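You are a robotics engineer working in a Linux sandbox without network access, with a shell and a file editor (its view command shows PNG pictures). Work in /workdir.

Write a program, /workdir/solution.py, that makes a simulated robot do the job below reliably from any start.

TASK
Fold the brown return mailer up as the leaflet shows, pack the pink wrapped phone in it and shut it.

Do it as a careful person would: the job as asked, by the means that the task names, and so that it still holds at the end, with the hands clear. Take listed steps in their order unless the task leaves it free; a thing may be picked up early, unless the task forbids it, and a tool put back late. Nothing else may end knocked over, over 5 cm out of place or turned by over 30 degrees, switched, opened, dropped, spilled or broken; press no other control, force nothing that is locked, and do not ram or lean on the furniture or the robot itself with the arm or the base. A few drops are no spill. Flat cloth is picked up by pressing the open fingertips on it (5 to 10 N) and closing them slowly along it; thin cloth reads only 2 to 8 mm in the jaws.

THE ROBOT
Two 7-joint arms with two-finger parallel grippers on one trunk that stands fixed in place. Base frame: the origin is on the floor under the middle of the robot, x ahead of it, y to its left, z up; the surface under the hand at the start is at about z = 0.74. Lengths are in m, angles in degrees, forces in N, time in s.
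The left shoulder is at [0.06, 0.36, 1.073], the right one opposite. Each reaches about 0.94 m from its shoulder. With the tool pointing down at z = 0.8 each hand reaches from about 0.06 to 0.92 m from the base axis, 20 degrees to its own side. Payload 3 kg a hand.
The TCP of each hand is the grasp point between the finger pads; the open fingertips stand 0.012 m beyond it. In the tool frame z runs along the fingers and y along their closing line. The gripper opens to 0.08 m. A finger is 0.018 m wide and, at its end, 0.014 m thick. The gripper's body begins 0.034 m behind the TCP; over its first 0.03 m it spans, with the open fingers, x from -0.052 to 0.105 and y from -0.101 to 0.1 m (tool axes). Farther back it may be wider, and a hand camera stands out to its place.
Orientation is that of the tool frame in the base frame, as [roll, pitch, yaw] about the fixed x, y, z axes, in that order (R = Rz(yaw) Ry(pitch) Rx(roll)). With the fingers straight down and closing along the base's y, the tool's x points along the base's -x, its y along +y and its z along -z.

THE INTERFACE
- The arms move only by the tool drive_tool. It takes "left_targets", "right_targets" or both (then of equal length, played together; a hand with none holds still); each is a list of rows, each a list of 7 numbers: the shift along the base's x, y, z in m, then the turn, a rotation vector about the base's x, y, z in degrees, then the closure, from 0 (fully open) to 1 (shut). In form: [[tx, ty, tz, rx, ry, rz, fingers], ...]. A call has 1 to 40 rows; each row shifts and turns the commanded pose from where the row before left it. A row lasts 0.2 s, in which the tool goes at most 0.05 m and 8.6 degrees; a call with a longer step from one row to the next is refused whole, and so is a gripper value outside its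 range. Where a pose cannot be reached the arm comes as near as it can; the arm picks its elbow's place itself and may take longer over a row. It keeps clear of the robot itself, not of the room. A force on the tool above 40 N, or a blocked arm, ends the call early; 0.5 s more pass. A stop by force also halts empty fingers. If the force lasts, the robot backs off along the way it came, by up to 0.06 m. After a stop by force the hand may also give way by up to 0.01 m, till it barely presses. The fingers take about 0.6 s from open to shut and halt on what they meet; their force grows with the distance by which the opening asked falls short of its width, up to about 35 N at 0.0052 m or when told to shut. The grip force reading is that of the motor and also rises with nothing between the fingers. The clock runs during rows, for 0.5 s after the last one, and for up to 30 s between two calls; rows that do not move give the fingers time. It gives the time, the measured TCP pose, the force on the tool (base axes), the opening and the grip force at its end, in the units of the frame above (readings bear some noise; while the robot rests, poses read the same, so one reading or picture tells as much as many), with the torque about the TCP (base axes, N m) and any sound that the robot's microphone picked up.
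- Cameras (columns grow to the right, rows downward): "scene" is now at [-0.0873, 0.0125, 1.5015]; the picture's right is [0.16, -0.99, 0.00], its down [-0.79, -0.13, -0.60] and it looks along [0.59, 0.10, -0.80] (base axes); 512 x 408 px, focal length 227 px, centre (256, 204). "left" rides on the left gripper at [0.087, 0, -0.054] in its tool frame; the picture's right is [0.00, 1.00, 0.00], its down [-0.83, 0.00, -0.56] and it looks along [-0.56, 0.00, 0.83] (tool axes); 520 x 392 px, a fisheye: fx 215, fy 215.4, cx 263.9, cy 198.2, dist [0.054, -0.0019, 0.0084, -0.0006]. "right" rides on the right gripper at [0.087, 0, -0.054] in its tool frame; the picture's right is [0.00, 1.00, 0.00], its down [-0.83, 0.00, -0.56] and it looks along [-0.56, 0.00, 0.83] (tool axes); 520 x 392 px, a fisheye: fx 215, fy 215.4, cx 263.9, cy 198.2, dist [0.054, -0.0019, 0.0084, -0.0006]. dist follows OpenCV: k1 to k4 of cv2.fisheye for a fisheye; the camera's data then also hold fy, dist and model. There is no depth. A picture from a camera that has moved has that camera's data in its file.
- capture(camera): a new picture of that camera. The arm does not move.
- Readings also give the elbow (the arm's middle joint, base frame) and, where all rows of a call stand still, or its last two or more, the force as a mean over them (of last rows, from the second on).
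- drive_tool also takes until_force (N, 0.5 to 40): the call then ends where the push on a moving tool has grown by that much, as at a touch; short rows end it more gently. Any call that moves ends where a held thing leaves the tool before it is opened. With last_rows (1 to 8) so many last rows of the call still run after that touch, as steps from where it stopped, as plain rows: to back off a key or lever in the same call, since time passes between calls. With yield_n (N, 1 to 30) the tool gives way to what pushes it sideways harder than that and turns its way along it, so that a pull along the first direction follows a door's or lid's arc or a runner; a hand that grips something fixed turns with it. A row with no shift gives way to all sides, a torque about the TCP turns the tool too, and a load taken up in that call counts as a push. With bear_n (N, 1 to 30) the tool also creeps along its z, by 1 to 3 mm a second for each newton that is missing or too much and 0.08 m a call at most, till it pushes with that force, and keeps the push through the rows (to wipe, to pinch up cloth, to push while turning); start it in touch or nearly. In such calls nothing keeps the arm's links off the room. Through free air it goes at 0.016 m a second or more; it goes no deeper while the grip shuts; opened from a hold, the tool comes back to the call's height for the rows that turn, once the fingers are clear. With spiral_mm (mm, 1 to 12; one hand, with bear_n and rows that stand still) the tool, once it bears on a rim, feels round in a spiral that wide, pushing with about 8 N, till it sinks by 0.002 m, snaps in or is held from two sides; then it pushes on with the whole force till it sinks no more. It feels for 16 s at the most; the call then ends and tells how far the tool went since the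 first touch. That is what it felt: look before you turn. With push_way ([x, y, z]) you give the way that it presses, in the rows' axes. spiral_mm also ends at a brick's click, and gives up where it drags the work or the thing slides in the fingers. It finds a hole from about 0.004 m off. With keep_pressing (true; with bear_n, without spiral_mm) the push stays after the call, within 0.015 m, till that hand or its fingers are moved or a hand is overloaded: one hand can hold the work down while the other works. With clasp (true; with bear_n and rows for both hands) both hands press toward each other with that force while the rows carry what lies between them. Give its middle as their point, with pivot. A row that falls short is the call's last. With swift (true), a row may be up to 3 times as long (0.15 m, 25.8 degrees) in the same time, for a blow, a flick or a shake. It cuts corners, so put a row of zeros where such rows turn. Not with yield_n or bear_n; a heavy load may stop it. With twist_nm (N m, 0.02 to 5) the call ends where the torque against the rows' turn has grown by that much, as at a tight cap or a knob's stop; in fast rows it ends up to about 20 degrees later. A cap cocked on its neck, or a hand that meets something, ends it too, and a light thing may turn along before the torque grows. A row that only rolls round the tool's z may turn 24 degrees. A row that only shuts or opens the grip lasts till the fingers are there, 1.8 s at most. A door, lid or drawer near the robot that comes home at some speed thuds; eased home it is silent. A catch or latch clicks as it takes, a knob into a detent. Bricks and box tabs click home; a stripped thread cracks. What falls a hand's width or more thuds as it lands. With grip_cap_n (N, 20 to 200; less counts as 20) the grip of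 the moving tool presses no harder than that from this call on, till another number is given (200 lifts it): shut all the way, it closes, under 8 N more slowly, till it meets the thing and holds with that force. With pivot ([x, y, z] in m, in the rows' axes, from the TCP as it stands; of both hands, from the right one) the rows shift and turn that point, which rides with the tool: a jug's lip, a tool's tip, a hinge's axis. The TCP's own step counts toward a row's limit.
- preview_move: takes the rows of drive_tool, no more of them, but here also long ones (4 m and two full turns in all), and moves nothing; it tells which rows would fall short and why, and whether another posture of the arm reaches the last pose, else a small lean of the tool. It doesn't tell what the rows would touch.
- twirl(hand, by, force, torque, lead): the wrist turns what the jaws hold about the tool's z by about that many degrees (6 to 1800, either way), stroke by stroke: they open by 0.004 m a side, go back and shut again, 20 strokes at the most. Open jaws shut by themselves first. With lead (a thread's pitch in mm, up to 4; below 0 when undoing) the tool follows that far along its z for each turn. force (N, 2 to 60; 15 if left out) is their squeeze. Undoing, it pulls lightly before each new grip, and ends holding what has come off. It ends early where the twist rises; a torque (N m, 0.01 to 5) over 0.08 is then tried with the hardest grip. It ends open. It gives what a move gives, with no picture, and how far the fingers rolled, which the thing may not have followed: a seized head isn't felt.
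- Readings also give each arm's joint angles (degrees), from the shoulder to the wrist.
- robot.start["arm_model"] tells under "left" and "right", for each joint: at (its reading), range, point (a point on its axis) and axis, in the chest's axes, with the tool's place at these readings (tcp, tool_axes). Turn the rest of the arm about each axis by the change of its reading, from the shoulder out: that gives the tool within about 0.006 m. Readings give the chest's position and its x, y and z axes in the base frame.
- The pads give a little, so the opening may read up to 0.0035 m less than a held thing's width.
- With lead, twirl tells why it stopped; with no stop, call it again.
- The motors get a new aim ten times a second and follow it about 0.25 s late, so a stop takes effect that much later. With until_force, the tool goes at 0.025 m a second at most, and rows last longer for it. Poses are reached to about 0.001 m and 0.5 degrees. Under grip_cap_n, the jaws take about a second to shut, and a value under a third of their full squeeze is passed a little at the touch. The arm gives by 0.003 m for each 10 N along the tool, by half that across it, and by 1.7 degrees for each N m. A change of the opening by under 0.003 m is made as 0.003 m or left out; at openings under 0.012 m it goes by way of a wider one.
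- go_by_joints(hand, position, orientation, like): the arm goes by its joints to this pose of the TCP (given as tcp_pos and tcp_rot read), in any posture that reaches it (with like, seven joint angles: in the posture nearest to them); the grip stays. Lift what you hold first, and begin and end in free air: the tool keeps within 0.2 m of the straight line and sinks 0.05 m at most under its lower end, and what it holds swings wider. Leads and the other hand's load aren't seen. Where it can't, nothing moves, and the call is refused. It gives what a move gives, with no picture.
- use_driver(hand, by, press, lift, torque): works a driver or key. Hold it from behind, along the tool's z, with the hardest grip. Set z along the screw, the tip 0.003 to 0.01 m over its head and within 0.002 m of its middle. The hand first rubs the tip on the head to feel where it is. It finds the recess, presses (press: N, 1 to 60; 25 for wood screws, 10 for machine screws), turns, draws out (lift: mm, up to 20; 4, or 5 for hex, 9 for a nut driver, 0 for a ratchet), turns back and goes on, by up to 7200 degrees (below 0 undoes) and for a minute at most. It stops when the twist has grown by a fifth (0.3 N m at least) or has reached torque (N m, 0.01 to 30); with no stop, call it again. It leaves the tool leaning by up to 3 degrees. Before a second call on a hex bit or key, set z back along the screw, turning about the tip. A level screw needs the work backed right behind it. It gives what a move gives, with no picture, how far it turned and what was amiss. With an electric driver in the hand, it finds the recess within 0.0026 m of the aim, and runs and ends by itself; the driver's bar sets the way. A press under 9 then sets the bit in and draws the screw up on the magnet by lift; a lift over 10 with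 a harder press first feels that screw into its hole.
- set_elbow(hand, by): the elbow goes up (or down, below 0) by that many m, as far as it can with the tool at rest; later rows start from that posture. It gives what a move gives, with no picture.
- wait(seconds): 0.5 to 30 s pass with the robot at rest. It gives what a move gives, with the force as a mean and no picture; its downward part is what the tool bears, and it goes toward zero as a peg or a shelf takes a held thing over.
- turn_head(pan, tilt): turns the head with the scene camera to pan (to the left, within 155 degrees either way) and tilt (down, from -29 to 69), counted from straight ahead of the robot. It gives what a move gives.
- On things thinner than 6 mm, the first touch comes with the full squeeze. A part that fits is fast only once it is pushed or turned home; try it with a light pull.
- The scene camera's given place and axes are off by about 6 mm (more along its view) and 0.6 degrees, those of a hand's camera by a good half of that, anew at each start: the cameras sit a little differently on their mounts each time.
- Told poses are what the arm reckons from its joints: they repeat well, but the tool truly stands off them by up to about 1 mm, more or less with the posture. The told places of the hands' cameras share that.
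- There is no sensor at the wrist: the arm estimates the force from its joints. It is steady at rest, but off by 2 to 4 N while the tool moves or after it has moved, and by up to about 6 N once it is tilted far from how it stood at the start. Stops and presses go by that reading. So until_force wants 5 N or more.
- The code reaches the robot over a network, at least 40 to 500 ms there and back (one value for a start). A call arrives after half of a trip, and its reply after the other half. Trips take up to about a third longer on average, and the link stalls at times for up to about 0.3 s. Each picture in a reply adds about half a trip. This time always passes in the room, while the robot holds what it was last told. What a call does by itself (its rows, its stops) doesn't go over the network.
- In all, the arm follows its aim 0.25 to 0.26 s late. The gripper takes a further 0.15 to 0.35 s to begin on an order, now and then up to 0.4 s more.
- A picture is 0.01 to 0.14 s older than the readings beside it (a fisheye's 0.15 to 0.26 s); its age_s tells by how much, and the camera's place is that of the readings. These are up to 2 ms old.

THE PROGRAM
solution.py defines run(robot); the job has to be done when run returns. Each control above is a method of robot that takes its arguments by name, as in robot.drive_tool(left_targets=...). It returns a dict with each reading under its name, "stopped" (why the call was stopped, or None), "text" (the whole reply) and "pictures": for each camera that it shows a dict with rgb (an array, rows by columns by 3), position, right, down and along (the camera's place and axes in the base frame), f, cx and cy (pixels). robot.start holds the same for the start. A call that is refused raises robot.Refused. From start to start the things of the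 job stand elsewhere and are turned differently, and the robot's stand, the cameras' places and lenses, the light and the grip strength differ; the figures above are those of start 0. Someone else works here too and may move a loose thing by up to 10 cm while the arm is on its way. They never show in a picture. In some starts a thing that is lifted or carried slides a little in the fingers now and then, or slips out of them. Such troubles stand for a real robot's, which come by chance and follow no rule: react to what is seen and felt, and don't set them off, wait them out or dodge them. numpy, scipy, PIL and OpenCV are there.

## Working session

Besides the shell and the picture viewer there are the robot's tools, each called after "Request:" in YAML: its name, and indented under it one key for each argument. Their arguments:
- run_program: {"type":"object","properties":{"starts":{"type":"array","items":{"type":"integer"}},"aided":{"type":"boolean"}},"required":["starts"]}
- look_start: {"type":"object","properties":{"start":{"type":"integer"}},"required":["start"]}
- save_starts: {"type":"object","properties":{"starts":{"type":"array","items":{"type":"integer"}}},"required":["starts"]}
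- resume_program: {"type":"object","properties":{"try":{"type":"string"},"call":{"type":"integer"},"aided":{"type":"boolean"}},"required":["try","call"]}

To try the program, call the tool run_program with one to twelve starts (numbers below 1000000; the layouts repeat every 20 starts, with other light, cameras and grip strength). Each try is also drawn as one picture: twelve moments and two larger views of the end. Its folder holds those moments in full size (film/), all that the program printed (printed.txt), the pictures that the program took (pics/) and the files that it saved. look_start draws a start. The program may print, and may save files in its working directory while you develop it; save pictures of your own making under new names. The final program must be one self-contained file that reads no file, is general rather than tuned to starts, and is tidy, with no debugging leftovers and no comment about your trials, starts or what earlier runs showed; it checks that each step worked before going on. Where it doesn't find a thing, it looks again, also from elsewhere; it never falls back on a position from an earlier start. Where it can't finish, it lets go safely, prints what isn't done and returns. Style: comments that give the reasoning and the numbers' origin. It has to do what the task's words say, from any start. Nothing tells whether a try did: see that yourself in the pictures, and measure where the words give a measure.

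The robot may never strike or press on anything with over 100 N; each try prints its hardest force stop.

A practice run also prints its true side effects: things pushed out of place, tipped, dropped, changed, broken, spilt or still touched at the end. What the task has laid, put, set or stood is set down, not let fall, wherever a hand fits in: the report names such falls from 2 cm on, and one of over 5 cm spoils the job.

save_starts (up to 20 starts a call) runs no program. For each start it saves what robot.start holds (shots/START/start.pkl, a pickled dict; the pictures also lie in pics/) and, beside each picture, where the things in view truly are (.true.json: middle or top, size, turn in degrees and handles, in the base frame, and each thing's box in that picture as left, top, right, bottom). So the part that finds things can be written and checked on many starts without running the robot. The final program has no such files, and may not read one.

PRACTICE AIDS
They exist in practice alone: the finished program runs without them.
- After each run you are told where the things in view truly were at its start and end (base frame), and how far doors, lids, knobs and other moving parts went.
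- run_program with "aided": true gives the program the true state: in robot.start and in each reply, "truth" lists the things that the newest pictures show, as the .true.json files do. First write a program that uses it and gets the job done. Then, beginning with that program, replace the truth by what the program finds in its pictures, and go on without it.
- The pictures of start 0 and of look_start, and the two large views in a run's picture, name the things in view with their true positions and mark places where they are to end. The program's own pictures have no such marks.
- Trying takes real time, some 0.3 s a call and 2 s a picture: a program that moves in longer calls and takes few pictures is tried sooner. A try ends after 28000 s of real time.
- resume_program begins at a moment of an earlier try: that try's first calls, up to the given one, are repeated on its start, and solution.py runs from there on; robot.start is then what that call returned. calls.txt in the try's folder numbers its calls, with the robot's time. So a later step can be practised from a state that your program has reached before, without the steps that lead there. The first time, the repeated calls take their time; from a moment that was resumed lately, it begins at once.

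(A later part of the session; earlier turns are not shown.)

```bash
cd /workdir; sed -n 1,270p src/70_job.py
```

```text
# ---------------------------------------------------------------------------------------------
# The job
# ---------------------------------------------------------------------------------------------

# Card springs back: a crease bent to 124 degrees keeps 62, one held at 149 for 15 s keeps 87.
WALL_PRESS = 153  # the arm gives by the rest
WALL_HOLD_TIME = 15
WING_HOLD_TIME = 17
PHONE_LIFT = 32  # over the trays, and no higher, in case the phone slips
PACKED = Phone(vec(0, 0, 2 * HALF_CARD), 0)  # 10 mm off the middle, a wing would land on it


def ears_of(side):
    return [named("front ear", side), named("back ear", side)]


def strips_of(side):
    return [named(part, side) for part in ("outer", "top", "inner")]


class Job(Watch):
    def __init__(self, robot):
        super().__init__(robot)
        self.undone = "find the mailer and the phone"
        self.spots = []  # (needs, origin) of the stretches of work still to come
        self.latched = set()  # the sides whose tab was heard to click
        self.pinched = set()  # the sides whose wing was felt flat on the lid

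    def run(self):
        self.until("find the mailer and the phone", lambda: self.spots, self.plan, look=False)
        self.until("slide the blank to a free spot", self.in_place, self.slide, tries=9)
        self.until("raise the front wall", lambda: self.box["front"] > 78, self.raise_front)
        self.until("raise the back wall", lambda: self.box["back"] > 78, self.raise_back)
        self.spots.pop(0)
        self.until("turn the box to face the robot", self.in_place, self.turn)
        for side in SIDES:
            self.until("fold the ears in", lambda: min(self.box[ear] for ear in ears_of(side)) > 72,
                       lambda: self.fold_ears(side))
        for side in SIDES:
            self.until("roll the side walls over", lambda: self.side_done(side), lambda: self.fold_side(side))
        self.until("pack the phone", self.packed, self.pack)
        self.spots.pop(0)
        self.until("bring the box to a spot with room for the lid", self.in_place, self.bring)
        for side in SIDES:
            self.until("fold the lid's wings", lambda: self.wing_done(side), lambda: self.fold_wing(side))
        self.until("shut the lid", self.shut, self.close)

    def until(self, what, done, step, tries=4, look=True):
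        """Do a step and look at the result, till it is as it should be."""
        self.undone = what
        for _ in range(tries):
            if done():
                return
            try:
                step()
            except (Snag, self.robot.Refused) as snag:
                print(f"Trying again to {what}: {snag}")
                self.let_go()
            if look:
                self.look()
        if not done():
            raise Snag("it does not work after several tries")

    def let_go(self):
        """Loosen the jaws, draw the fingers straight back and rise, from whatever they were at."""
        arms = self.arms
        for hand in HANDS:
            for _ in range(2):
                try:
                    arms.resync(hand)
                    if arms.aimed(hand).p[2] < TRAVEL - 5:
                        arms.grip(hand, min(arms.width(hand) + 14, OPEN))
                        back = arms.aimed(hand).backed(55).slow(12)
                        arms.go(hand, [back, back.at_least(TRAVEL).slow(25)])
                    break
                except Snag:
                    continue

    # Getting things into place

    def plan(self):
        self.survey()
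        # Where the arms have room on all sides and reach best.
        self.spots = [self.table.best_spot([wall_needs()], vec(450, 110)),
                      self.table.best_spot([side_needs(-90), side_needs(-97)], vec(465, 60)),
                      self.table.best_spot([lid_needs()], vec(430, 90))]

    def goal(self):
        needs, origin = self.spots[0]
        return dict(x=origin[0], y=origin[1], yaw=needs.yaw)

    def in_place(self):
        return apart(self.box, self.goal()) < 15

    def clear_phone(self, way=()):
        """Move the phone if it lies where card or fingers will go, or too far out for an upright
        hand. Tells whether it did."""
        swept = [BLANK @ spin(Z, yaw).T + vec(x, y) for x, y, yaw in way]
        for needs, origin in self.spots:
            points = needs.points()
            swept.append(points[points[:, 2] < PHONE_HEIGHT + 15] + origin)
        swept = np.vstack(swept)
        gap = self.table.distance_from(swept)[self.table.index(self.phone.outline())].min()
        if gap > 20 and stretch(RIGHT, on_phone(self.phone, X)) < LONGEST + 5:
            return False
        place = plan_parking(self.table, self.phone, swept)
        held = self.pick_phone()
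        turn = spin(Z, place.yaw - np.degrees(np.arctan2(held.R[1, 0], held.R[0, 0])))
        self.arms.set_frame(0, 0, 0)
        self.lay_phone([], held.moved(-self.phone.middle).turned(turn).moved(place.middle))
        self.phone = place
        self.believe(self.box)
        return True

    def pick_phone(self):
        """Returns the pose, in the base frame, at which the jaws shut."""
        arms = self.arms
        arms.set_frame(0, 0, 0)
        try:
            for _ in range(4):
                grasp = grasping(self.phone, spin(Z, 235) @ X)  # the camera toward the robot or its right
                self.fly({RIGHT: grasp.moved(Z * 75)})
                seen = find_phone(self.capture([RIGHT]), self.box["z"])
                if seen is None:
                    self.phone = self.seek_phone()
                    continue
                moved = np.linalg.norm(seen.middle - self.phone.middle) + abs(wrap(2 * (seen.yaw - self.phone.yaw))) / 2
                self.phone = seen
                if moved < 10:
                    break
            else:
                raise Snag("the phone does not stay where it was seen")
            grasp = grasping(self.phone, grasp.R[:, 0])
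            arms.go(RIGHT, [grasp.moved(Z * 25).slow(25), grasp.slow(6)])
            if arms.actual(RIGHT).p[2] > grasp.p[2] + 4:
                raise Snag("a finger has come down on the phone")
            arms.grip(RIGHT, 0)
            if not self.holds_phone():
                raise Snag("the phone is not in the jaws")
            arms.go(RIGHT, [grasp.jaws(0).moved(Z * PHONE_LIFT).slow(10)])
            return grasp.jaws(0)
        finally:
            self.believe(self.box)

    def holds_phone(self):
        return abs(self.arms.width(RIGHT) - PHONE_WIDTH) < 8

    def lay_phone(self, way, place):
        """Carry the phone that way to its place; if the arm can't, back to where it lay."""
        arms = self.arms
        way = [pose.slow(20) for pose in (arms.aimed(RIGHT), *way, place.moved(Z * PHONE_LIFT))]
        try:
            arms.go(RIGHT, way[1:])
        except Snag:
            if self.holds_phone():
                corners = np.array([pose.p for pose in way])
                off = np.linalg.norm(corners - arms.aimed(RIGHT).p, axis=1)
                passed = np.argmin(off[:-1] + off[1:] - np.linalg.norm(np.diff(corners, axis=0), axis=1))
                arms.go(RIGHT, way[passed::-1])
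                self.set_phone_down(way[0].moved(-PHONE_LIFT * Z))
            raise
        if not self.holds_phone():
            raise Snag("the phone has slipped out of the jaws")
        self.set_phone_down(place)

    def set_phone_down(self, place):
        arms = self.arms
        arms.go(RIGHT, [place.moved(Z * 8).slow(10), place.slow(3)])
        arms.grip(RIGHT, PHONE_WIDTH + 7)
        arms.go(RIGHT, [arms.aimed(RIGHT).moved(Z * 50).slow(10)])

    def slide(self):
        """Cage the flat blank between both hands' fingertips and slide it."""
        cage, first_part, way = plan_slide(self.table, self.box, self.spots[0][1])
        if self.clear_phone(way):
            return
        # Halfway through the turn the cameras face outward, which is the middle of the wrists' range.
        halfway, wide, tight = spin(Z, first_part[[0, -1], 2].mean()), {}, {}
        for hand, corner in corners_of(cage, self.box["yaw"]).items():
            camera = max(SQUARE_WAYS, key=lambda way: OUTWARD[hand] * (halfway @ way)[1])
            wide[hand], tight[hand] = in_corner(corner, camera, 5), in_corner(corner, camera, -0.3)
        self.approach({hand: wide[hand].moved(Z * 70) for hand in HANDS})
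        self.arms.move({hand: descent(wide[hand]) + [tight[hand].slow(2)] for hand in HANDS})
        self.carry(tight, first_part, 6, 1.5)
        self.arms.move({hand: [wide[hand].slow(3), wide[hand].moved(Z * 40)] for hand in HANDS})

    def turn(self):
        """Lead the box by the top of its upright lid."""
        if self.clear_phone():
            return
        top = on_panel(self.box, "tuck", 0, TUCK_DEPTH)
        pinch = Pose(top - 8 * Z, upright(X), 50)
        self.rest([LEFT])
        self.approach({RIGHT: pinch.moved(Z * 45)})
        self.arms.go(RIGHT, [pinch.slow(15)])
        self.arms.grip(RIGHT, 0)
        self.lead(RIGHT, 15)
        self.arms.grip(RIGHT, 50)
        self.arms.go(RIGHT, [self.arms.aimed(RIGHT).moved(Z * 45)])

    def lead(self, hand, lift):
        """Turn the box and slide it to its spot with the hand that holds it, that end off the table."""
        held, (x, y, yaw) = self.arms.aimed(hand), self.goal().values()
        self.arms.go(hand, [held.moved(Z * lift).slow(5)])
        self.carry({hand: held.moved(Z * lift)}, [(self.box["x"], self.box["y"], yaw), (x, y, yaw)], 10, 6)
        self.arms.go(hand, [held.slow(4)])

    # The front and back walls

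    def raise_front(self):
        if apart(self.box, self.goal()) > 35:
            return self.slide()
        if self.clear_phone():
            return
        arms, begun = self.arms, self.box["front"]
        near, hold, pin = (holding(22, y, Y, 24, 64) for y in (-12, 26, 82))
        edge, start = prising(0, -6), max(22, begun - 12)
        self.approach({LEFT: pin.moved(Z * 60), RIGHT: edge.moved(Z * 60)})
        self.expect({"front": 87, "base": 10, "back": 0, **{named("front ear", side): -10 for side in SIDES}})
        if begun < 18:
            # No finger gets under flat card. So the front edge is prised up, about the back crease,
            # till that crease keeps a bend that leaves the edge in the air.
            arms.move({LEFT: pinning(pin), RIGHT: descent(edge)})
            arms.go(RIGHT, [prising(0, 0).slow(3), prising(0, 4.3).slow(1.5)]
                    + [prising(angle, 4.3) for angle in (0, 1, 3, *range(6, 43, 4))]
                    + [prising(*at) for at in ((37, 4.3), (31, 4), (25, 3), (20, 1.5), (17, -1), (17, -12))])
            self.crept(2.5 * Y)
            start, ramp = 26, on_front(22).moved(2.5 * Y)  # the edge lands well up the fingers
            arms.go(RIGHT, descent(ramp.moved(-25 * Y)) + [ramp.slow(8)])
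            arms.go(LEFT, [pin.moved(Z * 11).slow(5), pin.moved(Z * 42)] + pinning(near, 26))
        else:
            arms.go(RIGHT, descent(on_front(start).moved(-25 * Y), 60))
            arms.go(LEFT, pinning(near, 60))
            arms.go(RIGHT, [on_front(start).slow(8)])
        # While the wall is low it would lever the base up, so the base is held near it at first.
        arms.go(RIGHT, [on_front(angle) for angle in (*steps(start, 84, 6), *steps(84, 34, 8))])
        arms.go(LEFT, [near.moved(Z * 11).slow(5), near.moved(Z * 22)] + pinning(hold, 13))
        arms.go(RIGHT, [on_front(angle) for angle in steps(34, WALL_PRESS, 6)])
        arms.wait(WALL_HOLD_TIME)
        arms.go(RIGHT, [on_front(angle) for angle in steps(WALL_PRESS, 70, 7)] + [on_front(70).moved(vec(0, -20, 40))])
        arms.go(LEFT, [hold.moved(Z * 11).slow(5), hold.moved(vec(0, 60, 60))])

    def raise_back(self):
        arms, begun = self.arms, self.box["back"] + self.box["base"]
        start = max(5.5, begun - (3 if begun < 30 else 10))
        behind = on_back(start).moved(25 * Y)
        self.approach({LEFT: behind.moved(Z * 60), RIGHT: BACK_HOLD.moved(Z * 90)}, right=-10)
        self.expect({"back": 87, "base": 0, "lid": 0, "tuck": 0, **{named("wing", side): 0 for side in SIDES},
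                     **{named("back ear", side): -10 for side in SIDES}})
        arms.move({LEFT: descent(behind), RIGHT: pinning(BACK_HOLD)})
        arms.go(LEFT, [on_back(start).slow(8)] + [on_back(angle) for angle in steps(start, 125, 5)])
        # The fingers slide down to the wall itself, lest the lid's crease give way instead.
        down = zip((128, 131, 134, 137, 140, 143, 147, WALL_PRESS), (96, 84, 72, 60, 48, 38, 35, 35))
        arms.go(LEFT, [on_back(*at) for at in down])
        arms.wait(WALL_HOLD_TIME)
        up = zip(range(148, 81, -6), (36, 38, 42, 48, 56, 66, 78, 92, 108, 126, 146, 165))
        arms.go(LEFT, [on_back(*at) for at in up] + [on_back(80).moved(vec(0, 20, 30))])
        arms.go(RIGHT, [BACK_HOLD.moved(Z * 11).slow(5), BACK_HOLD.moved(vec(-20, 0, 60))])

    # The ears and the side walls

    def fold_ears(self, side):
        if apart(self.box, self.goal()) > 35:
            return self.turn()
        if self.clear_phone():
            return
        arms, worker, holder = self.arms, hand_at(side), hand_at(-side)
        walls = {-1: self.box["front"], 1: self.box["back"]}
        ears = dict(zip(walls, (self.box[ear] for ear in ears_of(side))))
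        hold, aside = ear_hold(side), past_ear(side, -1, 60, 0).moved(vec(0, 35, 100))
```

```bash
cd /workdir; sed -n 270,520p src/70_job.py; cat src/90_run.py
```

```text
        hold, aside = ear_hold(side), past_ear(side, -1, 60, 0).moved(vec(0, 35, 100))
        self.approach({worker: aside, holder: hold.moved(Z * 100)}, right=0 if worker == RIGHT else 35)
        self.expect({**dict.fromkeys(ears_of(side), 85), "front": 80, "back": 80})
        arms.go(holder, pinning(hold, 60))
        # Shut fingers sweep an ear round and in, till it keeps about 60 degrees.
        round_and_in = ((33, 10), (28, 28), (17, 43), (0, 46), (-11, 46), (20, 46))
        flat = [wall for wall in walls if ears[wall] < 45]
        if flat:
            clear = at_ear(side, -1, 58, 0, 85).moved(vec(side * 20, -20, 90))
            arms.go(worker, [clear])
            for wall in flat:
                behind = min(0, 46 * sin(ears[wall])) - 16
                arms.go(worker, [at_ear(side, wall, 58, behind, walls[wall]), at_ear(side, wall, 33, behind, walls[wall])]
                        + [at_ear(side, wall, *at, walls[wall]).slow(10) for at in round_and_in]
                        + [at_ear(side, wall, 58, 46, walls[wall])])
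            arms.go(worker, [clear, aside])
        # One finger then presses it back almost onto its wall, so that it keeps a right angle.
        arms.go(worker, [past_ear(side, -1, 34, 20).moved(Z * 40)])
        for wall in walls:
            arms.go(worker, [past_ear(side, wall, 34, 20)]
                    + [past_ear(side, wall, *at).slow(10) for at in ((0, 24), (-18, 25), (-28, 16), (-31, 8))], still=2)
            arms.go(worker, [past_ear(side, wall, *at).slow(12) for at in ((-22, 22), (0, 26), (34, 24))])
        arms.move({worker: [past_ear(side, 1, 64, 44).moved(Z * 100)],
                   holder: [hold.moved(Z * 11).slow(5), hold.moved(Z * 70), hold.moved(vec(-60 * side, -30, 130))]})

    def side_done(self, side):
        return side in self.latched and self.box[named("outer", side)] > 80

    def fold_side(self, side):
        if apart(self.box, self.goal()) > 35:
            return self.turn()
        if self.clear_phone():
            return
        arms, worker, holder = self.arms, hand_at(side), hand_at(-side)
        outward, begun = side * X, self.box[named("outer", side)]
        pinch, ramp = on_front_wall(-56 * side, 27, 27, 48), under_side(side, 16)
        self.approach({holder: pinch.moved(vec(-30 * side, -10, 110)), worker: ramp.moved(40 * outward + 100 * Z)},
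                      right=30 if worker == RIGHT else 45)
        self.expect({**dict.fromkeys(strips_of(side), 90), "front": 88, "back": 88, "lid": 0})
        self.latched.discard(side)
        arms.go(holder, [pinch.moved(Z * 35), pinch.slow(12)])
        arms.grip(holder, 0)
        pinch = pinch.jaws(0)
        if begun < 15:
            # Tipped back by its front wall, the box lifts the side flap off the table; a sloping
            # finger goes under the flap, and the box is set down again.
            arms.go(worker, descent(ramp.moved(25 * outward)))
            tipped = [pinch.turned(spin(X, -angle), vec(0, HALF_WIDTH + 1)) for angle in (0, 3, 8, 14, 20, 26)]
            arms.go(holder, tipped)
            arms.go(worker, [ramp.slow(8)])
            arms.go(holder, tipped[::-1] + [pinch.moved(-1.5 * Z)])
            arms.go(worker, [under_side(side, angle) for angle in (19, *range(24, 66, 5), 58, 50, 42, 34)]
                    + [under_side(side, 34).moved(30 * outward + 10 * Z)])
        if not self.latched:
            self.straighten_back(side)
        self.roll_over(side)
        arms.grip(holder, 40)
        arms.go(holder, [arms.aimed(holder).backed(45).slow(15)])

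    def straighten_back(self, side):
        """The ears have pushed the back wall out; a push on the lid brings it upright again."""
        hand = hand_at(side)

        def behind_lid(y, z):
            return touching(vec(60 * side, y + FINGER + HALF_CARD, z), leaning(side * X, 10, side * X), 0)

        self.arms.go(hand, [self.arms.aimed(hand).at_least(TRAVEL), behind_lid(135, 205), behind_lid(135, 162),
                            behind_lid(38, 162).slow(15)], still=1)
        self.arms.go(hand, [behind_lid(75, 162), behind_lid(75, 205), behind_lid(0, 205).moved(side * 140 * X)])

    def roll_over(self, side):
        arms, hand, clicks = self.arms, hand_at(side), self.arms.clicks
        first = raising_side(side, 26)
        arms.go(hand, [first.moved(vec(30 * side, 0, 40)), first.moved(side * 15 * X)])
        arms.go(hand, [raising_side(side, angle) for angle in (26, *steps(26, 90, 6))]
                + [rolling_side(side, angle) for angle in range(10, 91, 10)])
        # Astride the wall, the inner finger takes the inner strip down and draws it to the wall.
        arms.go(hand, [astride_side(side, 59, 38, 44).slow(5), astride_side(side, 61, 26, 36).slow(5)])
        for x, height in ((66, 18), (70.5, 13.5), (75, 10.5), (79, 8.5)):
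            arms.go(hand, [astride_side(side, x, height, 95.5 - x).slow(4)], still=1)
        # The tab takes its slot only within a millimetre, so the jaws narrow by halves of one.
        for width in np.arange(11.5, 8.4, -0.5):
            if arms.clicks > clicks:
                break
            arms.go(hand, [astride_side(side, 90.2 - 8, 12, 16)], still=1)
            arms.go(hand, [astride_side(side, 90.2 - width / 2, height, width) for height in (12, 12, 12, 10, 8)], still=1)
        arms.grip(hand, 26)
        arms.go(hand, [arms.aimed(hand).moved(Z * 58).slow(10)])
        # A press of about 20 N on the ridge seats the tab.
        ridge = touching(vec(96 * side, -8, RIDGE + HALF_CARD), upright(-Y), 0)
        arms.go(hand, [ridge.moved(Z * 14)], still=3)
        arms.go(hand, [ridge.moved(Z * 2).slow(6), ridge.moved(-8.5 * Z).slow(1.5)], still=1)
        arms.go(hand, [ridge.moved(Z * 22), ridge.moved(vec(80 * side, 0, 80))])
        if arms.clicks > clicks:
            self.latched.add(side)
            self.loose -= set(strips_of(side)[1:])

    # The phone and the lid

    def phone_offset(self):
        return self.arms.axes.T @ (self.phone.middle - self.arms.origin)

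    def packed(self):
        """From aside the walls hide part of the phone, so that it seems up to 30 mm off."""
        return (np.abs(self.phone_offset()[:2]) < (45, 28)).all()

    def take_front_wall(self, pose):
        self.approach({LEFT: pose.moved(Z * 70)})
        self.arms.go(LEFT, [pose.moved(Z * 35), pose.slow(12)])
        self.arms.grip(LEFT, 0)

    def pack(self):
        if self.clear_phone():
            return
        arms = self.arms
        self.take_front_wall(STEADYING)
        self.pick_phone()
        # The hand is wider than the box: it comes in over the front wall and pushes the lid back.
        self.expect({"lid": -30})
        place = on_phone(PACKED, X, 0)
        x, y, _ = arms.aimed(RIGHT).p
        way = [(230, y, 29)] * int(x < 220 and y > 0) + [(230, -105, 29), (5, -105, 29), (5, -105, 47), (5, 0, 47)]
        self.lay_phone([place.moved(point) for point in way], place)
        self.centre_phone(place)
        arms.go(RIGHT, [place.jaws(None).moved(at).slow(15) for at in (vec(0, -60, 70), vec(120, -80, 120))])
        arms.grip(LEFT, 36)
        # The hand straightens as it rises, or its wrist would come too near its shoulder.
        arms.go(LEFT, [on_front_wall(x, lean, height, 36).slow(15) for x, lean, height in ((-60, 28, 58), (-110, 10, 90))])

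    def centre_phone(self, place):
        """It may have slid in the jaws. They never come nearer to the other hand than at place."""
        for _ in range(2):
            seen = find_phone(self.capture([RIGHT]), self.box["z"] + 2 * HALF_CARD)
            self.phone = seen or self.phone
            off = self.phone_offset()[0]
            if not self.packed() or abs(off) < 5:
                return
            grasp, place = place.moved(X * max(off, 0)), place.moved(X * max(-off, 0))
            self.arms.go(RIGHT, [grasp.jaws(None).moved(Z * 45), grasp.jaws(None).slow(6)])
            self.arms.grip(RIGHT, 0)
            self.arms.go(RIGHT, [grasp.moved(Z * 8).slow(4)])
            self.set_phone_down(place)

    def bring(self):
        """Lead the packed box by its front wall."""
        self.rest([RIGHT])
        self.take_front_wall(LEADING)
        offset = self.phone_offset()
        self.lead(LEFT, 3)
        self.phone = Phone(self.arms.origin + self.arms.axes @ offset, self.box["yaw"])
        self.arms.grip(LEFT, 36)
        self.arms.go(LEFT, [LEADING.jaws(None).moved(Z * 45).slow(15)])

    def wing_done(self, side):
        """The wing is seen nearly edge on, so its angle is only good to 25 degrees."""
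        return side in self.pinched and self.box[named("wing", side)] > 65

    def fold_wing(self, side):
        """One hand holds the lid upright; the other folds the wing round and pinches it flat."""
        if apart(self.box, self.goal()) > 35:
            return self.bring()
        arms, worker, holder = self.arms, hand_at(side), hand_at(-side)
        lid = self.box["back"] + self.box["lid"] - 89
        with_tuck = side == SIDES[-1] and self.box["tuck"] < 45
        behind = folding_wing(side, -20, 24)
        self.approach({holder: on_lid_top(side, lid, 60, 60), worker: behind.moved(vec(110 * side, -30, 40))})
        self.expect({named("wing", side): 100, "lid": -10, **({"tuck": 60} if with_tuck else {})})
        arms.go(holder, [on_lid_top(side, lid, 60).slow(12)])
        arms.grip(holder, 0)
        arms.go(holder, [on_lid_top(side, angle, 0, -0.5) for angle in steps(lid, 0, 4)])
        # The finger's back pushes farther and farther out, so that the other finger clears the lid.
        round_to = [folding_wing(side, angle, np.interp(angle, (30, 50, 60, 90), (24, 27, 29, 40)))
                    for angle in range(-10, 91, 10)]
        arms.go(worker, [behind.moved(side * 40 * X), behind] + round_to
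                + [folding_wing(side, angle, 26) for angle in range(100, 141, 10)] + [folding_wing(side, 145, 28, 30)]
                + [at_wing(side, vec(side * x, -out), width) for x, out, width in ((52, 15, 24), (50, 12, 16))])
        arms.go(worker, [at_wing(side, vec(side * 50, -4.5), 6).jaws(0)], still=3)
        begun = arms.reply["t"]
        if 3 * HALF_CARD < arms.width(worker) < 5 * HALF_CARD:  # two layers of card
            self.pinched.add(side)
        arms.grip(holder, 40)
        arms.go(holder, [on_lid_top(side, 0, 50, 50)])
        if with_tuck:
            self.fold_tuck(side)
        arms.wait(np.clip(WING_HOLD_TIME - (arms.reply["t"] - begun), 0.5, 30))
        # The jaws open wider than the wing is long, or its edge would jam on the pad as that leaves.
        off = [at_wing(side, vec(side * x, -42), 72) for x in (50, 100, 150)]
        arms.go(worker, [off[0].slow(1.5), off[1].slow(12), off[2].moved(Z * 28)])

    def fold_tuck(self, side):
        """While the other hand's pinch on the wing holds the lid."""
        hand, behind = hand_at(-side), folding_tuck(side, -18, 33)
        round_to = [folding_tuck(side, angle, np.interp(angle, (40, 60, 90), (32, 35, 45))) for angle in range(-10, 91, 10)]
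        self.arms.go(hand, [behind.moved(Z * 25), behind] + round_to
                     + [folding_tuck(side, angle, 31) for angle in range(100, 126, 5)], still=2)
        free = folding_tuck(side, 90.5, 31)
        self.arms.go(hand, [folding_tuck(side, angle, 31) for angle in (115, 105, 95)]
                     + [free.moved(Z * 25), free.moved(Z * 70)])

    def shut(self):
        return self.box["back"] + self.box["lid"] > 179

    def close(self):
        # Left to itself the lid springs back to 45 degrees; past 68 its tuck flap is in and holds it.
        if self.box["lid"] > 68:
            return self.press_lid()
        if apart(self.box, self.goal()) > 35 and self.box["lid"] < 10:
            return self.bring()
        arms, pusher, hook = self.arms, RIGHT, LEFT
        lid, tuck = self.box["back"] + self.box["lid"] - 89, self.box["tuck"]
        over = drawing_lid(lid, tuck, 10)
        self.rest([hook])
        if arms.rolled_over(pusher):
            self.start_afresh(pusher)
        self.approach({pusher: over.moved(Z * 50)}, right=-20)
        self.expect({"lid": 91, "tuck": 90, **{named("wing", side): 100 for side in SIDES}})
        arms.go(pusher, [over.slow(10)] + [drawing_lid(angle, tuck).slow(8) for angle in (lid, *steps(lid, 60, 5))])
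        # The other hand takes the lid over; the pusher slides the box some 6 mm back against it.
        grip = hooking(hook, 30).moved(6 * Y)
        arms.go(hook, [grip.moved(vec(-160, 50, 160)), grip.moved(vec(-60, 50, 70)), grip.moved(vec(0, 30, 40)),
                       grip.moved(vec(0, 6, 6)), grip.slow(3)])
        self.crept(6 * Y)
        arms.move({pusher: [arms.aimed(pusher).moved(vec(0, -12, 8)), on_tuck(30, 45, 32)],
                   hook: [hooking(hook, 30).moved(-1.5 * Z).slow(2)]})
        arms.go(pusher, [on_tuck(30, angle) for angle in (55, 65, 75, 85, 95, 102, 108, 112)])
        # The tuck flap, held bent past a right angle, goes in behind the front wall.
        for opening, y, z in ((26, -39, 61), (22, -41, 58), (18, -44, 57), (15, -46.5, 57)):
            arms.move({hook: [hooking(hook, opening).moved(-2 * Z).slow(2)], pusher: [before_tuck(vec(0, y, z)).slow(2)]})
        arms.go(pusher, [before_tuck(vec(0, -60, 60)).slow(5), before_tuck(vec(0, -120, 100))])
        home = hooking(hook, 0, 12, 72)
        arms.go(hook, [hooking(hook, *at).moved(-2.5 * Z).slow(3) for at in ((10, 28, 62), (5, 20, 66), (0, 12, 72))]
                + [home.moved(-4 * Z).slow(2)], still=2)
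        arms.go(hook, [home.moved(vec(0, 3, 10)).slow(3), home.moved(vec(0, 3, 60))])

    def press_lid(self):
        """Straight down, which does not slide the box; 4 mm of overtravel make about 12 N."""
        home = touching(vec(0, -28, RIDGE), upright(X), 24)
        self.rest([LEFT])
        self.approach({RIGHT: home.moved(Z * 90)})
        self.expect({"lid": 91, "tuck": 90})
        self.arms.go(RIGHT, [home.moved(Z * 32), home.moved(-3 * Z).slow(1.5)], still=2)
        self.arms.go(RIGHT, [home.moved(Z * 30).slow(8)])

def run(robot):
    job = Job(robot)
    try:
        job.run()
    except (Snag, robot.Refused) as snag:
        job.let_go()
        print(f"Not done: could not {job.undone} ({snag}), nor do the steps after it.")
        return
    print("The mailer is folded, with the phone in it, and shut.")
```

```bash
cd /workdir; cat src/60_watch.py; cat dev/hook.py dev/job.py; cat mk.sh rs.sh
```

```text
# ---------------------------------------------------------------------------------------------
# Keeping track of the mailer and the phone
# ---------------------------------------------------------------------------------------------

# In the base frame: over the leaflets' 265 mm, and out of the head camera's view of the work.
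REST = {hand: Pose(vec(430, 380 * OUTWARD[hand], 335), upright(OUTWARD[hand] * Y), OPEN) for hand in HANDS}
PLACE = {"x": 15.0, "y": 15.0, "yaw": 6.0}  # prior standard deviations of the mailer's pose
CAMERAS = ("scene", LEFT, RIGHT)
HEAD_PAN, HEAD_TILT = 8, 56  # toward the middle of both arms' reach


def lookouts(swing):
    """Both hands over the mailer, their cameras swung from the outside toward the robot."""
    cameras = {hand: spin(Z, OUTWARD[hand] * swing) @ Y * OUTWARD[hand] for hand in HANDS}
    return {hand: Pose(vec(0, 160 * OUTWARD[hand], TRAVEL), leaning(camera, 12, camera), OPEN)
            for hand, camera in cameras.items()}


def apart(state, other):
    """How far two poses of the mailer differ; a degree counts as 3 mm, as at its rim."""
    return max(np.hypot(state["x"] - other["x"], state["y"] - other["y"]), 3 * abs(wrap(state["yaw"] - other["yaw"])))


class Watch:
    """Finds the mailer and the phone, and keeps the arms' frame on the mailer."""

    def __init__(self, robot):
        self.robot, self.arms = robot, Arms(robot)
        self.mounts = {camera: np.zeros(6) for camera in CAMERAS}
        self.table = self.box = self.phone = None
        self.loose = set()  # the creases that may have turned since the last look
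        self.views = []

    def capture(self, cameras=CAMERAS):
        hands = {hand: self.arms.reading(hand) for hand in HANDS}
        self.views = [View(camera, self.robot.capture(camera=camera)["pictures"][camera], hands, self.mounts)
                      for camera in cameras]
        return self.views

    def believe(self, state):
        self.box = state
        self.arms.set_frame(state["x"], state["y"], state["yaw"])

    def expect(self, angles):
        """Note what a step should make of these creases, for the next look to check."""
        self.box = dict(self.box, **angles)
        self.loose |= set(angles)

    def crept(self, shift):
        """Note that a push has slid the mailer by so much in its own frame."""
        x, y, _ = self.arms.origin + self.arms.axes @ shift
        self.believe(dict(self.box, x=x, y=y))

    def start_afresh(self, hand):
        """To the hand's rest in a plain posture. Going by its joints, it may sink by 50 mm."""
        arms = self.arms
        with suppress(OutOfReach):
            arms.go(hand, [self.aloft(hand, arms.aimed(hand).at_least(TRAVEL + 50))])
        arms.go_by_joints(hand, REST[hand].moved(Z * arms.table[hand]), PLAIN_POSTURE)

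    def fly(self, targets):
        """An arm that falls short may be caught in a poor posture, so it starts afresh."""
        try:
            self.fly_by_stages(targets)
        except OutOfReach as short:
            for hand in short.hands:
                self.start_afresh(hand)
            self.fly_by_stages(targets)

    def fly_by_stages(self, targets):
        """Straight up, across over the lid, and straight down.

        The robot moves its joints as little as it can, so the elbows drift by up to 70 degrees on
        such a way. They are swung out again between its stages.
        """
        arms = self.arms
        up = {hand: self.aloft(hand, arms.aimed(hand)) for hand in targets}
        over = {hand: self.aloft(hand, target) for hand, target in targets.items()}
        stages = [up, over, targets]
        if max(up[hand].away_from(over[hand]) for hand in targets) > 150:
            stages.insert(1, {hand: self.aloft(hand, up[hand].halfway_to(over[hand])) for hand in targets})
        for stage in stages:
            if stage is over or max(pose.away_from(arms.aimed(hand)) for hand, pose in stage.items()) > 1:
                for hand in targets:
                    self.set_elbow(hand, stage[hand], ELBOWS[hand], 14)
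                arms.reach(stage, 2.5 if stage is targets else 30)

    def set_elbow(self, hand, pose, swing, slack):
        """For a move to pose. Within 220 mm of its shoulder, a swung wrist's bulge would meet it."""
        near = np.linalg.norm(wrist(hand, pose.turned(self.arms.axes), self.arms.origin)[:2])
        self.arms.swing_elbow(hand, np.interp(near, (220, 245), (min(swing, 15), swing)), slack)

    def aloft(self, hand, pose):
        """At the height for travel, and shifted by the least that leaves it within the arm's reach."""
        arms, pose, shifts = self.arms, pose.at_least(TRAVEL), square(150, 10)
        margin = arm_margin(hand, pose.turned(arms.axes), arms.origin + shifts)
        return pose.moved(shifts[np.argmax(np.minimum(margin, 8) - 0.2 * np.linalg.norm(shifts, axis=1))] @ arms.axes)

    def fly_in_base(self, targets):
        self.fly({hand: self.arms.to_frame(hand, pose.moved(Z * self.arms.table[hand]))
                  for hand, pose in targets.items()})

    def rest(self, hands=HANDS):
        self.fly_in_base({hand: REST[hand] for hand in hands})

    def look_out(self, swing):
        poses = lookouts(swing)
        middle = rim(self.box)[0].mean(0)
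        _, origin = self.table.best_spot([Needs(0, np.zeros((0, 3)), list(poses.items()), [])],
                                         vec(max(middle[0], 400), middle[1]))
        self.fly_in_base({hand: pose.moved(origin) for hand, pose in poses.items()})
        return self.capture()

    def survey(self):
        """Find the blank, the phone and the free part of the table, and calibrate the cameras."""
        arms = self.arms
        # The hands may start over a leaflet, so they draw back before they turn.
        arms.set_frame(0, 0, 0)
        arms.reach({hand: arms.aimed(hand)._replace(p=vec(430, arms.aimed(hand).p[1], 335)) for hand in HANDS}, 30)
        arms.reach(REST, 30)
        wide = self.find_blank()
        near = self.look_out(0)
        self.believe(fit(near, self.box, PLACE).state)
        self.feel_table()
        near += self.look_out(90)
        for mount in self.mounts.values():
            mount[:] = 0
        height = np.mean(list(arms.table.values()))
        result = fit(wide + near, dict(self.box, z=height), PLACE, (10, 7, 5, 3, 3, 3, 3), calibrate=True)
        if result.support() < 0.7:
            raise Snag("the blank was moved while it was being measured")
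        self.believe(result.state)
        self.map_table(wide + near)

    def find_blank(self):
        views, height = [], self.arms.table[LEFT]
        for pan in (HEAD_PAN, 40, -25):
            self.arms.take(self.robot.turn_head(pan=pan, tilt=HEAD_TILT))
            views += self.capture()
            table = Table(views, height)
            cells = table.cells[::2, ::2][table.things[::2, ::2]]
            cells = cells[views[-3].sample(views[-3].evidence, views[-3].pixels(cells + Z * height)[None])[0] > 0]
            if not len(cells):
                continue
            # The blank fits into its own outline fairly well in three ways, so its edges must decide.
            guesses = [search(views, flat_blank(0, 0, 0, height), cells, sector + np.arange(-12, 13, 6))
                       for sector in range(0, 360, 30)]
            state = max((fit(views, guess, PLACE, (10, 10, 7, 5)) for guess in guesses), key=Fit.support).state
            result = fit(views, state, PLACE, (10, 7, 5, 3, 3, 3), calibrate=True)
            self.phone = find_phone(views, height)
            if result.support() > 0.6 and self.phone:
                self.believe(result.state)
                self.map_table(views)
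                return views
        raise Snag("the flat mailer and the phone are not both to be seen")

    def map_table(self, views):
        self.table = Table(views, self.box["z"])
        self.table.disregard(np.split(rim(self.box)[0], RIM_STARTS), 12)
        self.table.disregard([self.phone.outline()], 20)

    def feel_table(self):
        """Each arm errs by a millimetre, a third of the card's edge; so each touches the card."""
        arms = self.arms
        poses = dict(self.table.best_spot(touch_needs(self.box["yaw"]), arms.origin, 0)[0].hands)
        self.hover({hand: pose.moved(Z * 60) for hand, pose in poses.items()})
        arms.move({hand: [pose.moved(Z * 20).slow(20)] for hand, pose in poses.items()})
        for height in np.arange(7.5, -16, -2.5):
            arms.move({hand: [pose.moved(Z * height).slow(4)] for hand, pose in poses.items()}, still=1)
            felt = {hand: arms.actual(hand).p[2] - pose.p[2] for hand, pose in poses.items()}
            if min(felt.values()) > height + 2:
                for hand in HANDS:
                    arms.table[hand] += felt[hand] + PAD_GIVE
                return
        raise Snag("the fingers do not meet the card")

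    def locate(self, views):
        """Fit the mailer from where it should be, or else from ever farther round about."""
        spread = dict(PLACE, **{crease: 15.0 if crease in self.loose else 2.0 for crease in CREASES})
        loose = [crease for crease in CREASES if crease in self.loose]
        for reach, sectors in ((40, [0]), (140, [0, -30, 30]), (210, range(0, 360, 30))):
            guesses = [search(views, self.box, square(reach, reach / 14), sector + np.arange(-12, 13, 3))
                       for sector in sectors]
            state = max((fit(views, guess, PLACE, (10, 7)) for guess in guesses), key=Fit.support).state
            result = fit(views, scan(views, state, loose), spread)
            if result.support() > 0.7:
                return result
        return None

    def look(self):
        for swing in (0, 60):
            result = self.locate(self.look_out(swing))
            if result:
                self.believe(result.state)
                if "lid" in self.loose and self.box["lid"] > 60:
                    self.box["lid"] = lid_by_print(self.views[1:], self.box)
                self.loose.clear()
                self.phone = find_phone(self.views, self.box["z"]) or self.phone
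                return
        raise Snag("the mailer is not to be seen where it should be")

    def seek_phone(self):
        """With the right hand high and out of the way; the head turns back afterwards."""
        self.rest([RIGHT])
        for pan in (HEAD_PAN, -25, 40):
            self.arms.take(self.robot.turn_head(pan=pan, tilt=HEAD_TILT))
            phone = find_phone(self.capture(), self.box["z"])
            if phone:
                break
        self.arms.take(self.robot.turn_head(pan=HEAD_PAN, tilt=HEAD_TILT))
        if phone is None:
            raise Snag("the phone is not to be seen")
        return phone

    def hover(self, targets, **elbows):
        """Fly from high up to just short of the card, and set the elbows for the work there."""
        self.fly(targets)
        for hand in targets:
            self.set_elbow(hand, targets[hand], elbows.get(hand, ELBOWS[hand]), 6)

    def approach(self, targets, **elbows):
        """Hover, and make sure from close by that the mailer is still there."""
        self.hover(targets, **elbows)
        result = fit(self.capture(), self.box, dict(x=3.0, y=3.0, yaw=1.0), (7, 5, 3, 3))
        if result.support() < 0.5 or apart(result.state, self.box) > 6:
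            raise Snag("the mailer has been moved")
        self.believe(result.state)

    def carry(self, poses, way, speed, turn):
        """Take hands that hold the mailer along poses (x, y, yaw) of it, at mm and degrees a row."""
        places = [np.array([self.box["x"], self.box["y"], self.box["yaw"]])]
        for place in way:
            change = place - places[-1]
            change[2] = wrap(change[2])
            count = int(np.ceil(max(np.hypot(*change[:2]) / speed, abs(change[2]) / turn)))
            places += list(places[-1] + np.outer(np.arange(1, count + 1) / max(count, 1), change))
        self.arms.set_frame(0, 0, 0)
        self.box = dict(self.box, **dict(zip(PLACE, places[-1])))
        try:
            self.arms.move({hand: [pose.turned(spin(Z, yaw)).moved(vec(x, y)) for x, y, yaw in places]
                            for hand, pose in poses.items()})
        finally:
            self.believe(self.box)


# ---- development hooks (not part of the solution) ----
import json
np.set_printoptions(precision=1,suppress=True,linewidth=200)
SHORT={'left ':'L','right ':'R','front ':'f','back ':'b','outer wall':'out','inner wall':'inn','wall top':'top','lid wing':'wing','tuck flap':'tuck'}
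def short(n):
    n=n.replace('brown return mailer ','')
    for k,v in SHORT.items(): n=n.replace(k,v)
    return n
def fi(v,d=0): return ','.join('%.*f'%(d,x) for x in v)
SPLIT={}
class Spy:
    def __init__(s,r):
        s.r=r; s.start=r.start; s.Refused=r.Refused; s.T={}; s.n=0; s.note(r.start,'start',{})
    def note(s,d,name,kw):
        for t in d.get('truth',[]): s.T[short(t['name'])]=t
        e={k:v for k,v in d.items() if k not in('pictures','text','arm_model')}; e['call']=name; e['n']=s.n; s.n+=1
        if 'camera' in kw: e['camera']=kw['camera']
        if 'position' in kw: e['pos']=[kw['hand'],kw['position']]
        e['sum']={h:np.sum(kw[h+'_targets'],0)[:3].tolist() for h in HANDS if h+'_targets' in kw}
        e['extra']=[l for l in d.get('text','').split('\n') if l and not l.startswith(('t:','left_','right_','chest','head','stops so far','sound: none'))]
        with open('log.jsonl','a') as f: f.write(json.dumps(e,default=lambda o:np.asarray(o).tolist())+'\n')
    def __getattr__(s,name):
        def call(**kw):
            if name=='drive_tool' and s.n in SPLIT:
                k=SPLIT[s.n]; N=len(kw.get('left_targets') or kw['right_targets'])
                for i in range(0,N,k):
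                    d=s.r.drive_tool(**{a:(b[i:i+k] if a.endswith('targets') else b) for a,b in kw.items()}); s.note(d,name,kw)
                    if d['stopped']: break
                return d
            d=getattr(s.r,name)(**kw); s.note(d,name,kw); return d
        return call
def jt(a): return 'q '+fi(a.reply['left_joint angles'])+' | '+fi(a.reply['right_joint angles'])
# ---- development runner ----
import pickle, base64, zlib, traceback
TN={'base':'base','front':'fwall','back':'bwall','lid':'lid','tuck':'tuck'}
for s_,n_ in((1,'R'),(-1,'L')):
    for a_,b_ in(('outer','out'),('top','top'),('inner','inn'),('front ear','fear'),('back ear','bear'),('wing','wing')): TN[named(a_,s_)]=n_+b_
def truestate(T,box):
    m=T['brown return mailer']; s=dict(box,x=1000*m['centre'][0],y=1000*m['centre'][1],yaw=m['yaw'])
    for k,n in TN.items():
        if n in T and 'now' in T[n]: s[k]=T[n]['now']
    s['base']=max(0,np.degrees(np.arcsin(np.clip((1000*m['centre'][2]-741.4)/51.5,-1,1))))
    if s['base']<1.5: s['base']=0
    s['back']-=s['base']; d=spin(Z,s['yaw'])@Y*51.5*(1-cos(s['base'])); s['x']-=d[0]; s['y']-=d[1]
    return s
CHEAT=False; STOP=None; RESUME=None; TRACE=False; RELOOK=False
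class Dev(Job):
    def look(self):
        loose=set(self.loose)
        try: super().look()
        except Snag as e:
            print('  look failed',e)
            if not CHEAT: raise
        T=self.robot.T; b=self.box
        if 'brown return mailer' in T:
            t=truestate(T,b)
            KEY={3:['front'],4:['back'],8:['top +1'],9:['top -1'],13:['tuck'],14:['lid']}.get(self.stage,[])
            print(' %d:n%d'%(self.stage,self.robot.n-1+self.n0),fi([b[k] for k in PLACE]),'err '+fi([b['x']-t['x'],b['y']-t['y'],wrap(b['yaw']-t['yaw'])],1) if apart(b,t)>2.5 else '','s%.2f'%self.support if self.support<.8 else '',
                  ' '.join('%s=%d/%d'%(TN[k],round(b[k]),round(t[k])) for k in CREASES if k in KEY or abs(b[k]-t[k])>(20 if self.stage>7 else 12)),end=';')
            if CHEAT and (apart(b,t)>4 or max(abs(b[k]-t[k]) for k in CREASES)>8): self.believe(t); self.loose.clear(); print('   cheat')
        else: print('  look n%d t%.0f'%(self.robot.n-1,self.arms.reply['t']),fi([b[k] for k in PLACE]),'s%.2f'%self.support,' '.join('%s=%d'%(TN[k],round(b[k])) for k in CREASES if k in loose))
        if TRACE: print('   ',jt(self.arms))
        self.snap()
    support=0
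    def locate(self,views):
        self.dump('locate',views); r=super().locate(views); self.support=r.support() if r else 0; return r
    def dump(self,tag,views):
        with open('looks.pkl','ab') as f: pickle.dump(dict(tag=tag,n=self.robot.n-1,box=self.box,loose=set(self.loose),mounts={k:v.copy() for k,v in self.mounts.items()}),f)
    def approach(self,targets,**kw):
        b=self.box
        try: super().approach(targets,**kw)
        finally: self.dump('approach',self.views)
        if 'brown return mailer' in self.robot.T:
            t=truestate(self.robot.T,b); e=lambda b:fi([b['x']-t['x'],b['y']-t['y'],wrap(b['yaw']-t['yaw'])],1)
            if apart(self.box,t)>3: print('  glance',e(b),'->',e(self.box),end=';')
    def snap(self):
        d={k:v for k,v in self.__dict__.items() if k not in('robot','arms','views','table','spots','phone')}
        d=dict(job=d,table=self.table.__dict__,phone=tuple(self.phone),spots=[(n.yaw,len(n.hands),o) for n,o in self.spots],arms=dict(table=self.arms.table,aim={h:tuple(p) for h,p in self.arms.aim.items()}))
        d['table']={k:v for k,v in d['table'].items() if k in('things','top','shape')}
        pickle.dump(d,open('snap_%d.pkl'%(self.robot.n-1+self.n0),'wb'))
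    n0=0
    def restore(self,d):
        self.__dict__.update(d['job']); self.box.setdefault('base',0.0); self.phone=Phone(*d['phone']); self.believe(self.box)
        tb=self.table=Table.__new__(Table); tb.__dict__.update(d['table']); tb.cells=block_points(tb.CORNER,tb.FAR_CORNER,tb.CELL).reshape(*tb.shape,3); tb.inside=tb.signed_distance(tb.top); tb.disregard([vec(0,-750)[None]],1)
        N={(n.yaw,len(n.hands)):n for n in()}; S=d['spots']; self.spots=[(f(y),o) for f,(y,k,o) in zip((lambda y:wall_needs(),side_needs,lambda y:lid_needs())[3-len(S):],S)]
        self.arms.table=d['arms']['table']; self.arms.aim={h:Pose(*p) for h,p in d['arms']['aim'].items()}
    def until(self,what,done,step,**kw):
        self.stage=getattr(self,'stage',0)+1
        if self.stage<self.skip: return
        if STOP and self.stage>STOP: raise SystemExit
        super().until(what,done,step,**kw)
        if self.stage==1: print('  spots',[fi(o[:2]) for n,o in self.spots],'tab',fi(self.arms.table.values(),1)); self.snap()
    skip=0
def run(robot):
    robot=Spy(robot); job=Dev(robot)
    if RESUME:
        d=pickle.loads(zlib.decompress(base64.b64decode(RESUME[1]))); job.restore(d); job.skip=job.stage; job.stage=0; job.n0=RESUME[0]
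        k=3-len(job.spots); job.spots=[job.spots[0]]*k+job.spots
    try:
        if RESUME and RELOOK: job.look()
        job.run(); print('DONE')
    except SystemExit: pass
    except (Snag,robot.Refused) as e: print('NOT DONE',job.undone,e); job.let_go()
    except Exception: print(traceback.format_exc()[-900:])
    pass
#!/bin/bash
# usage: mk.sh [devfile...]  : builds solution.py from src/ (+ dev hooks)
cd /workdir
if [ $# -eq 0 ]; then cat src/*.py > solution.py; else cat src/*.py dev/hook.py "$@" > solution.py; fi
python3 -m py_compile solution.py && echo built $(wc -l < solution.py)
#!/bin/bash
# usage: rs.sh run call "flags" [extra dev files] : builds a solution that resumes from runs/run/snap_call.pkl
cd /workdir
python3 - "$1" "$2" "$3" <<'P'
import sys,glob,zlib,base64
f=glob.glob('runs/%s*/snap_%s.pkl'%(sys.argv[1],sys.argv[2]))[0]
open('dev/c1.py','w').write('RESUME=(%s,"%s")\n%s\n'%(sys.argv[2],base64.b64encode(zlib.compress(open(f,'rb').read())).decode(),sys.argv[3]))
print(f)
P
shift 3
./mk.sh dev/job.py dev/c1.py "$@"
```

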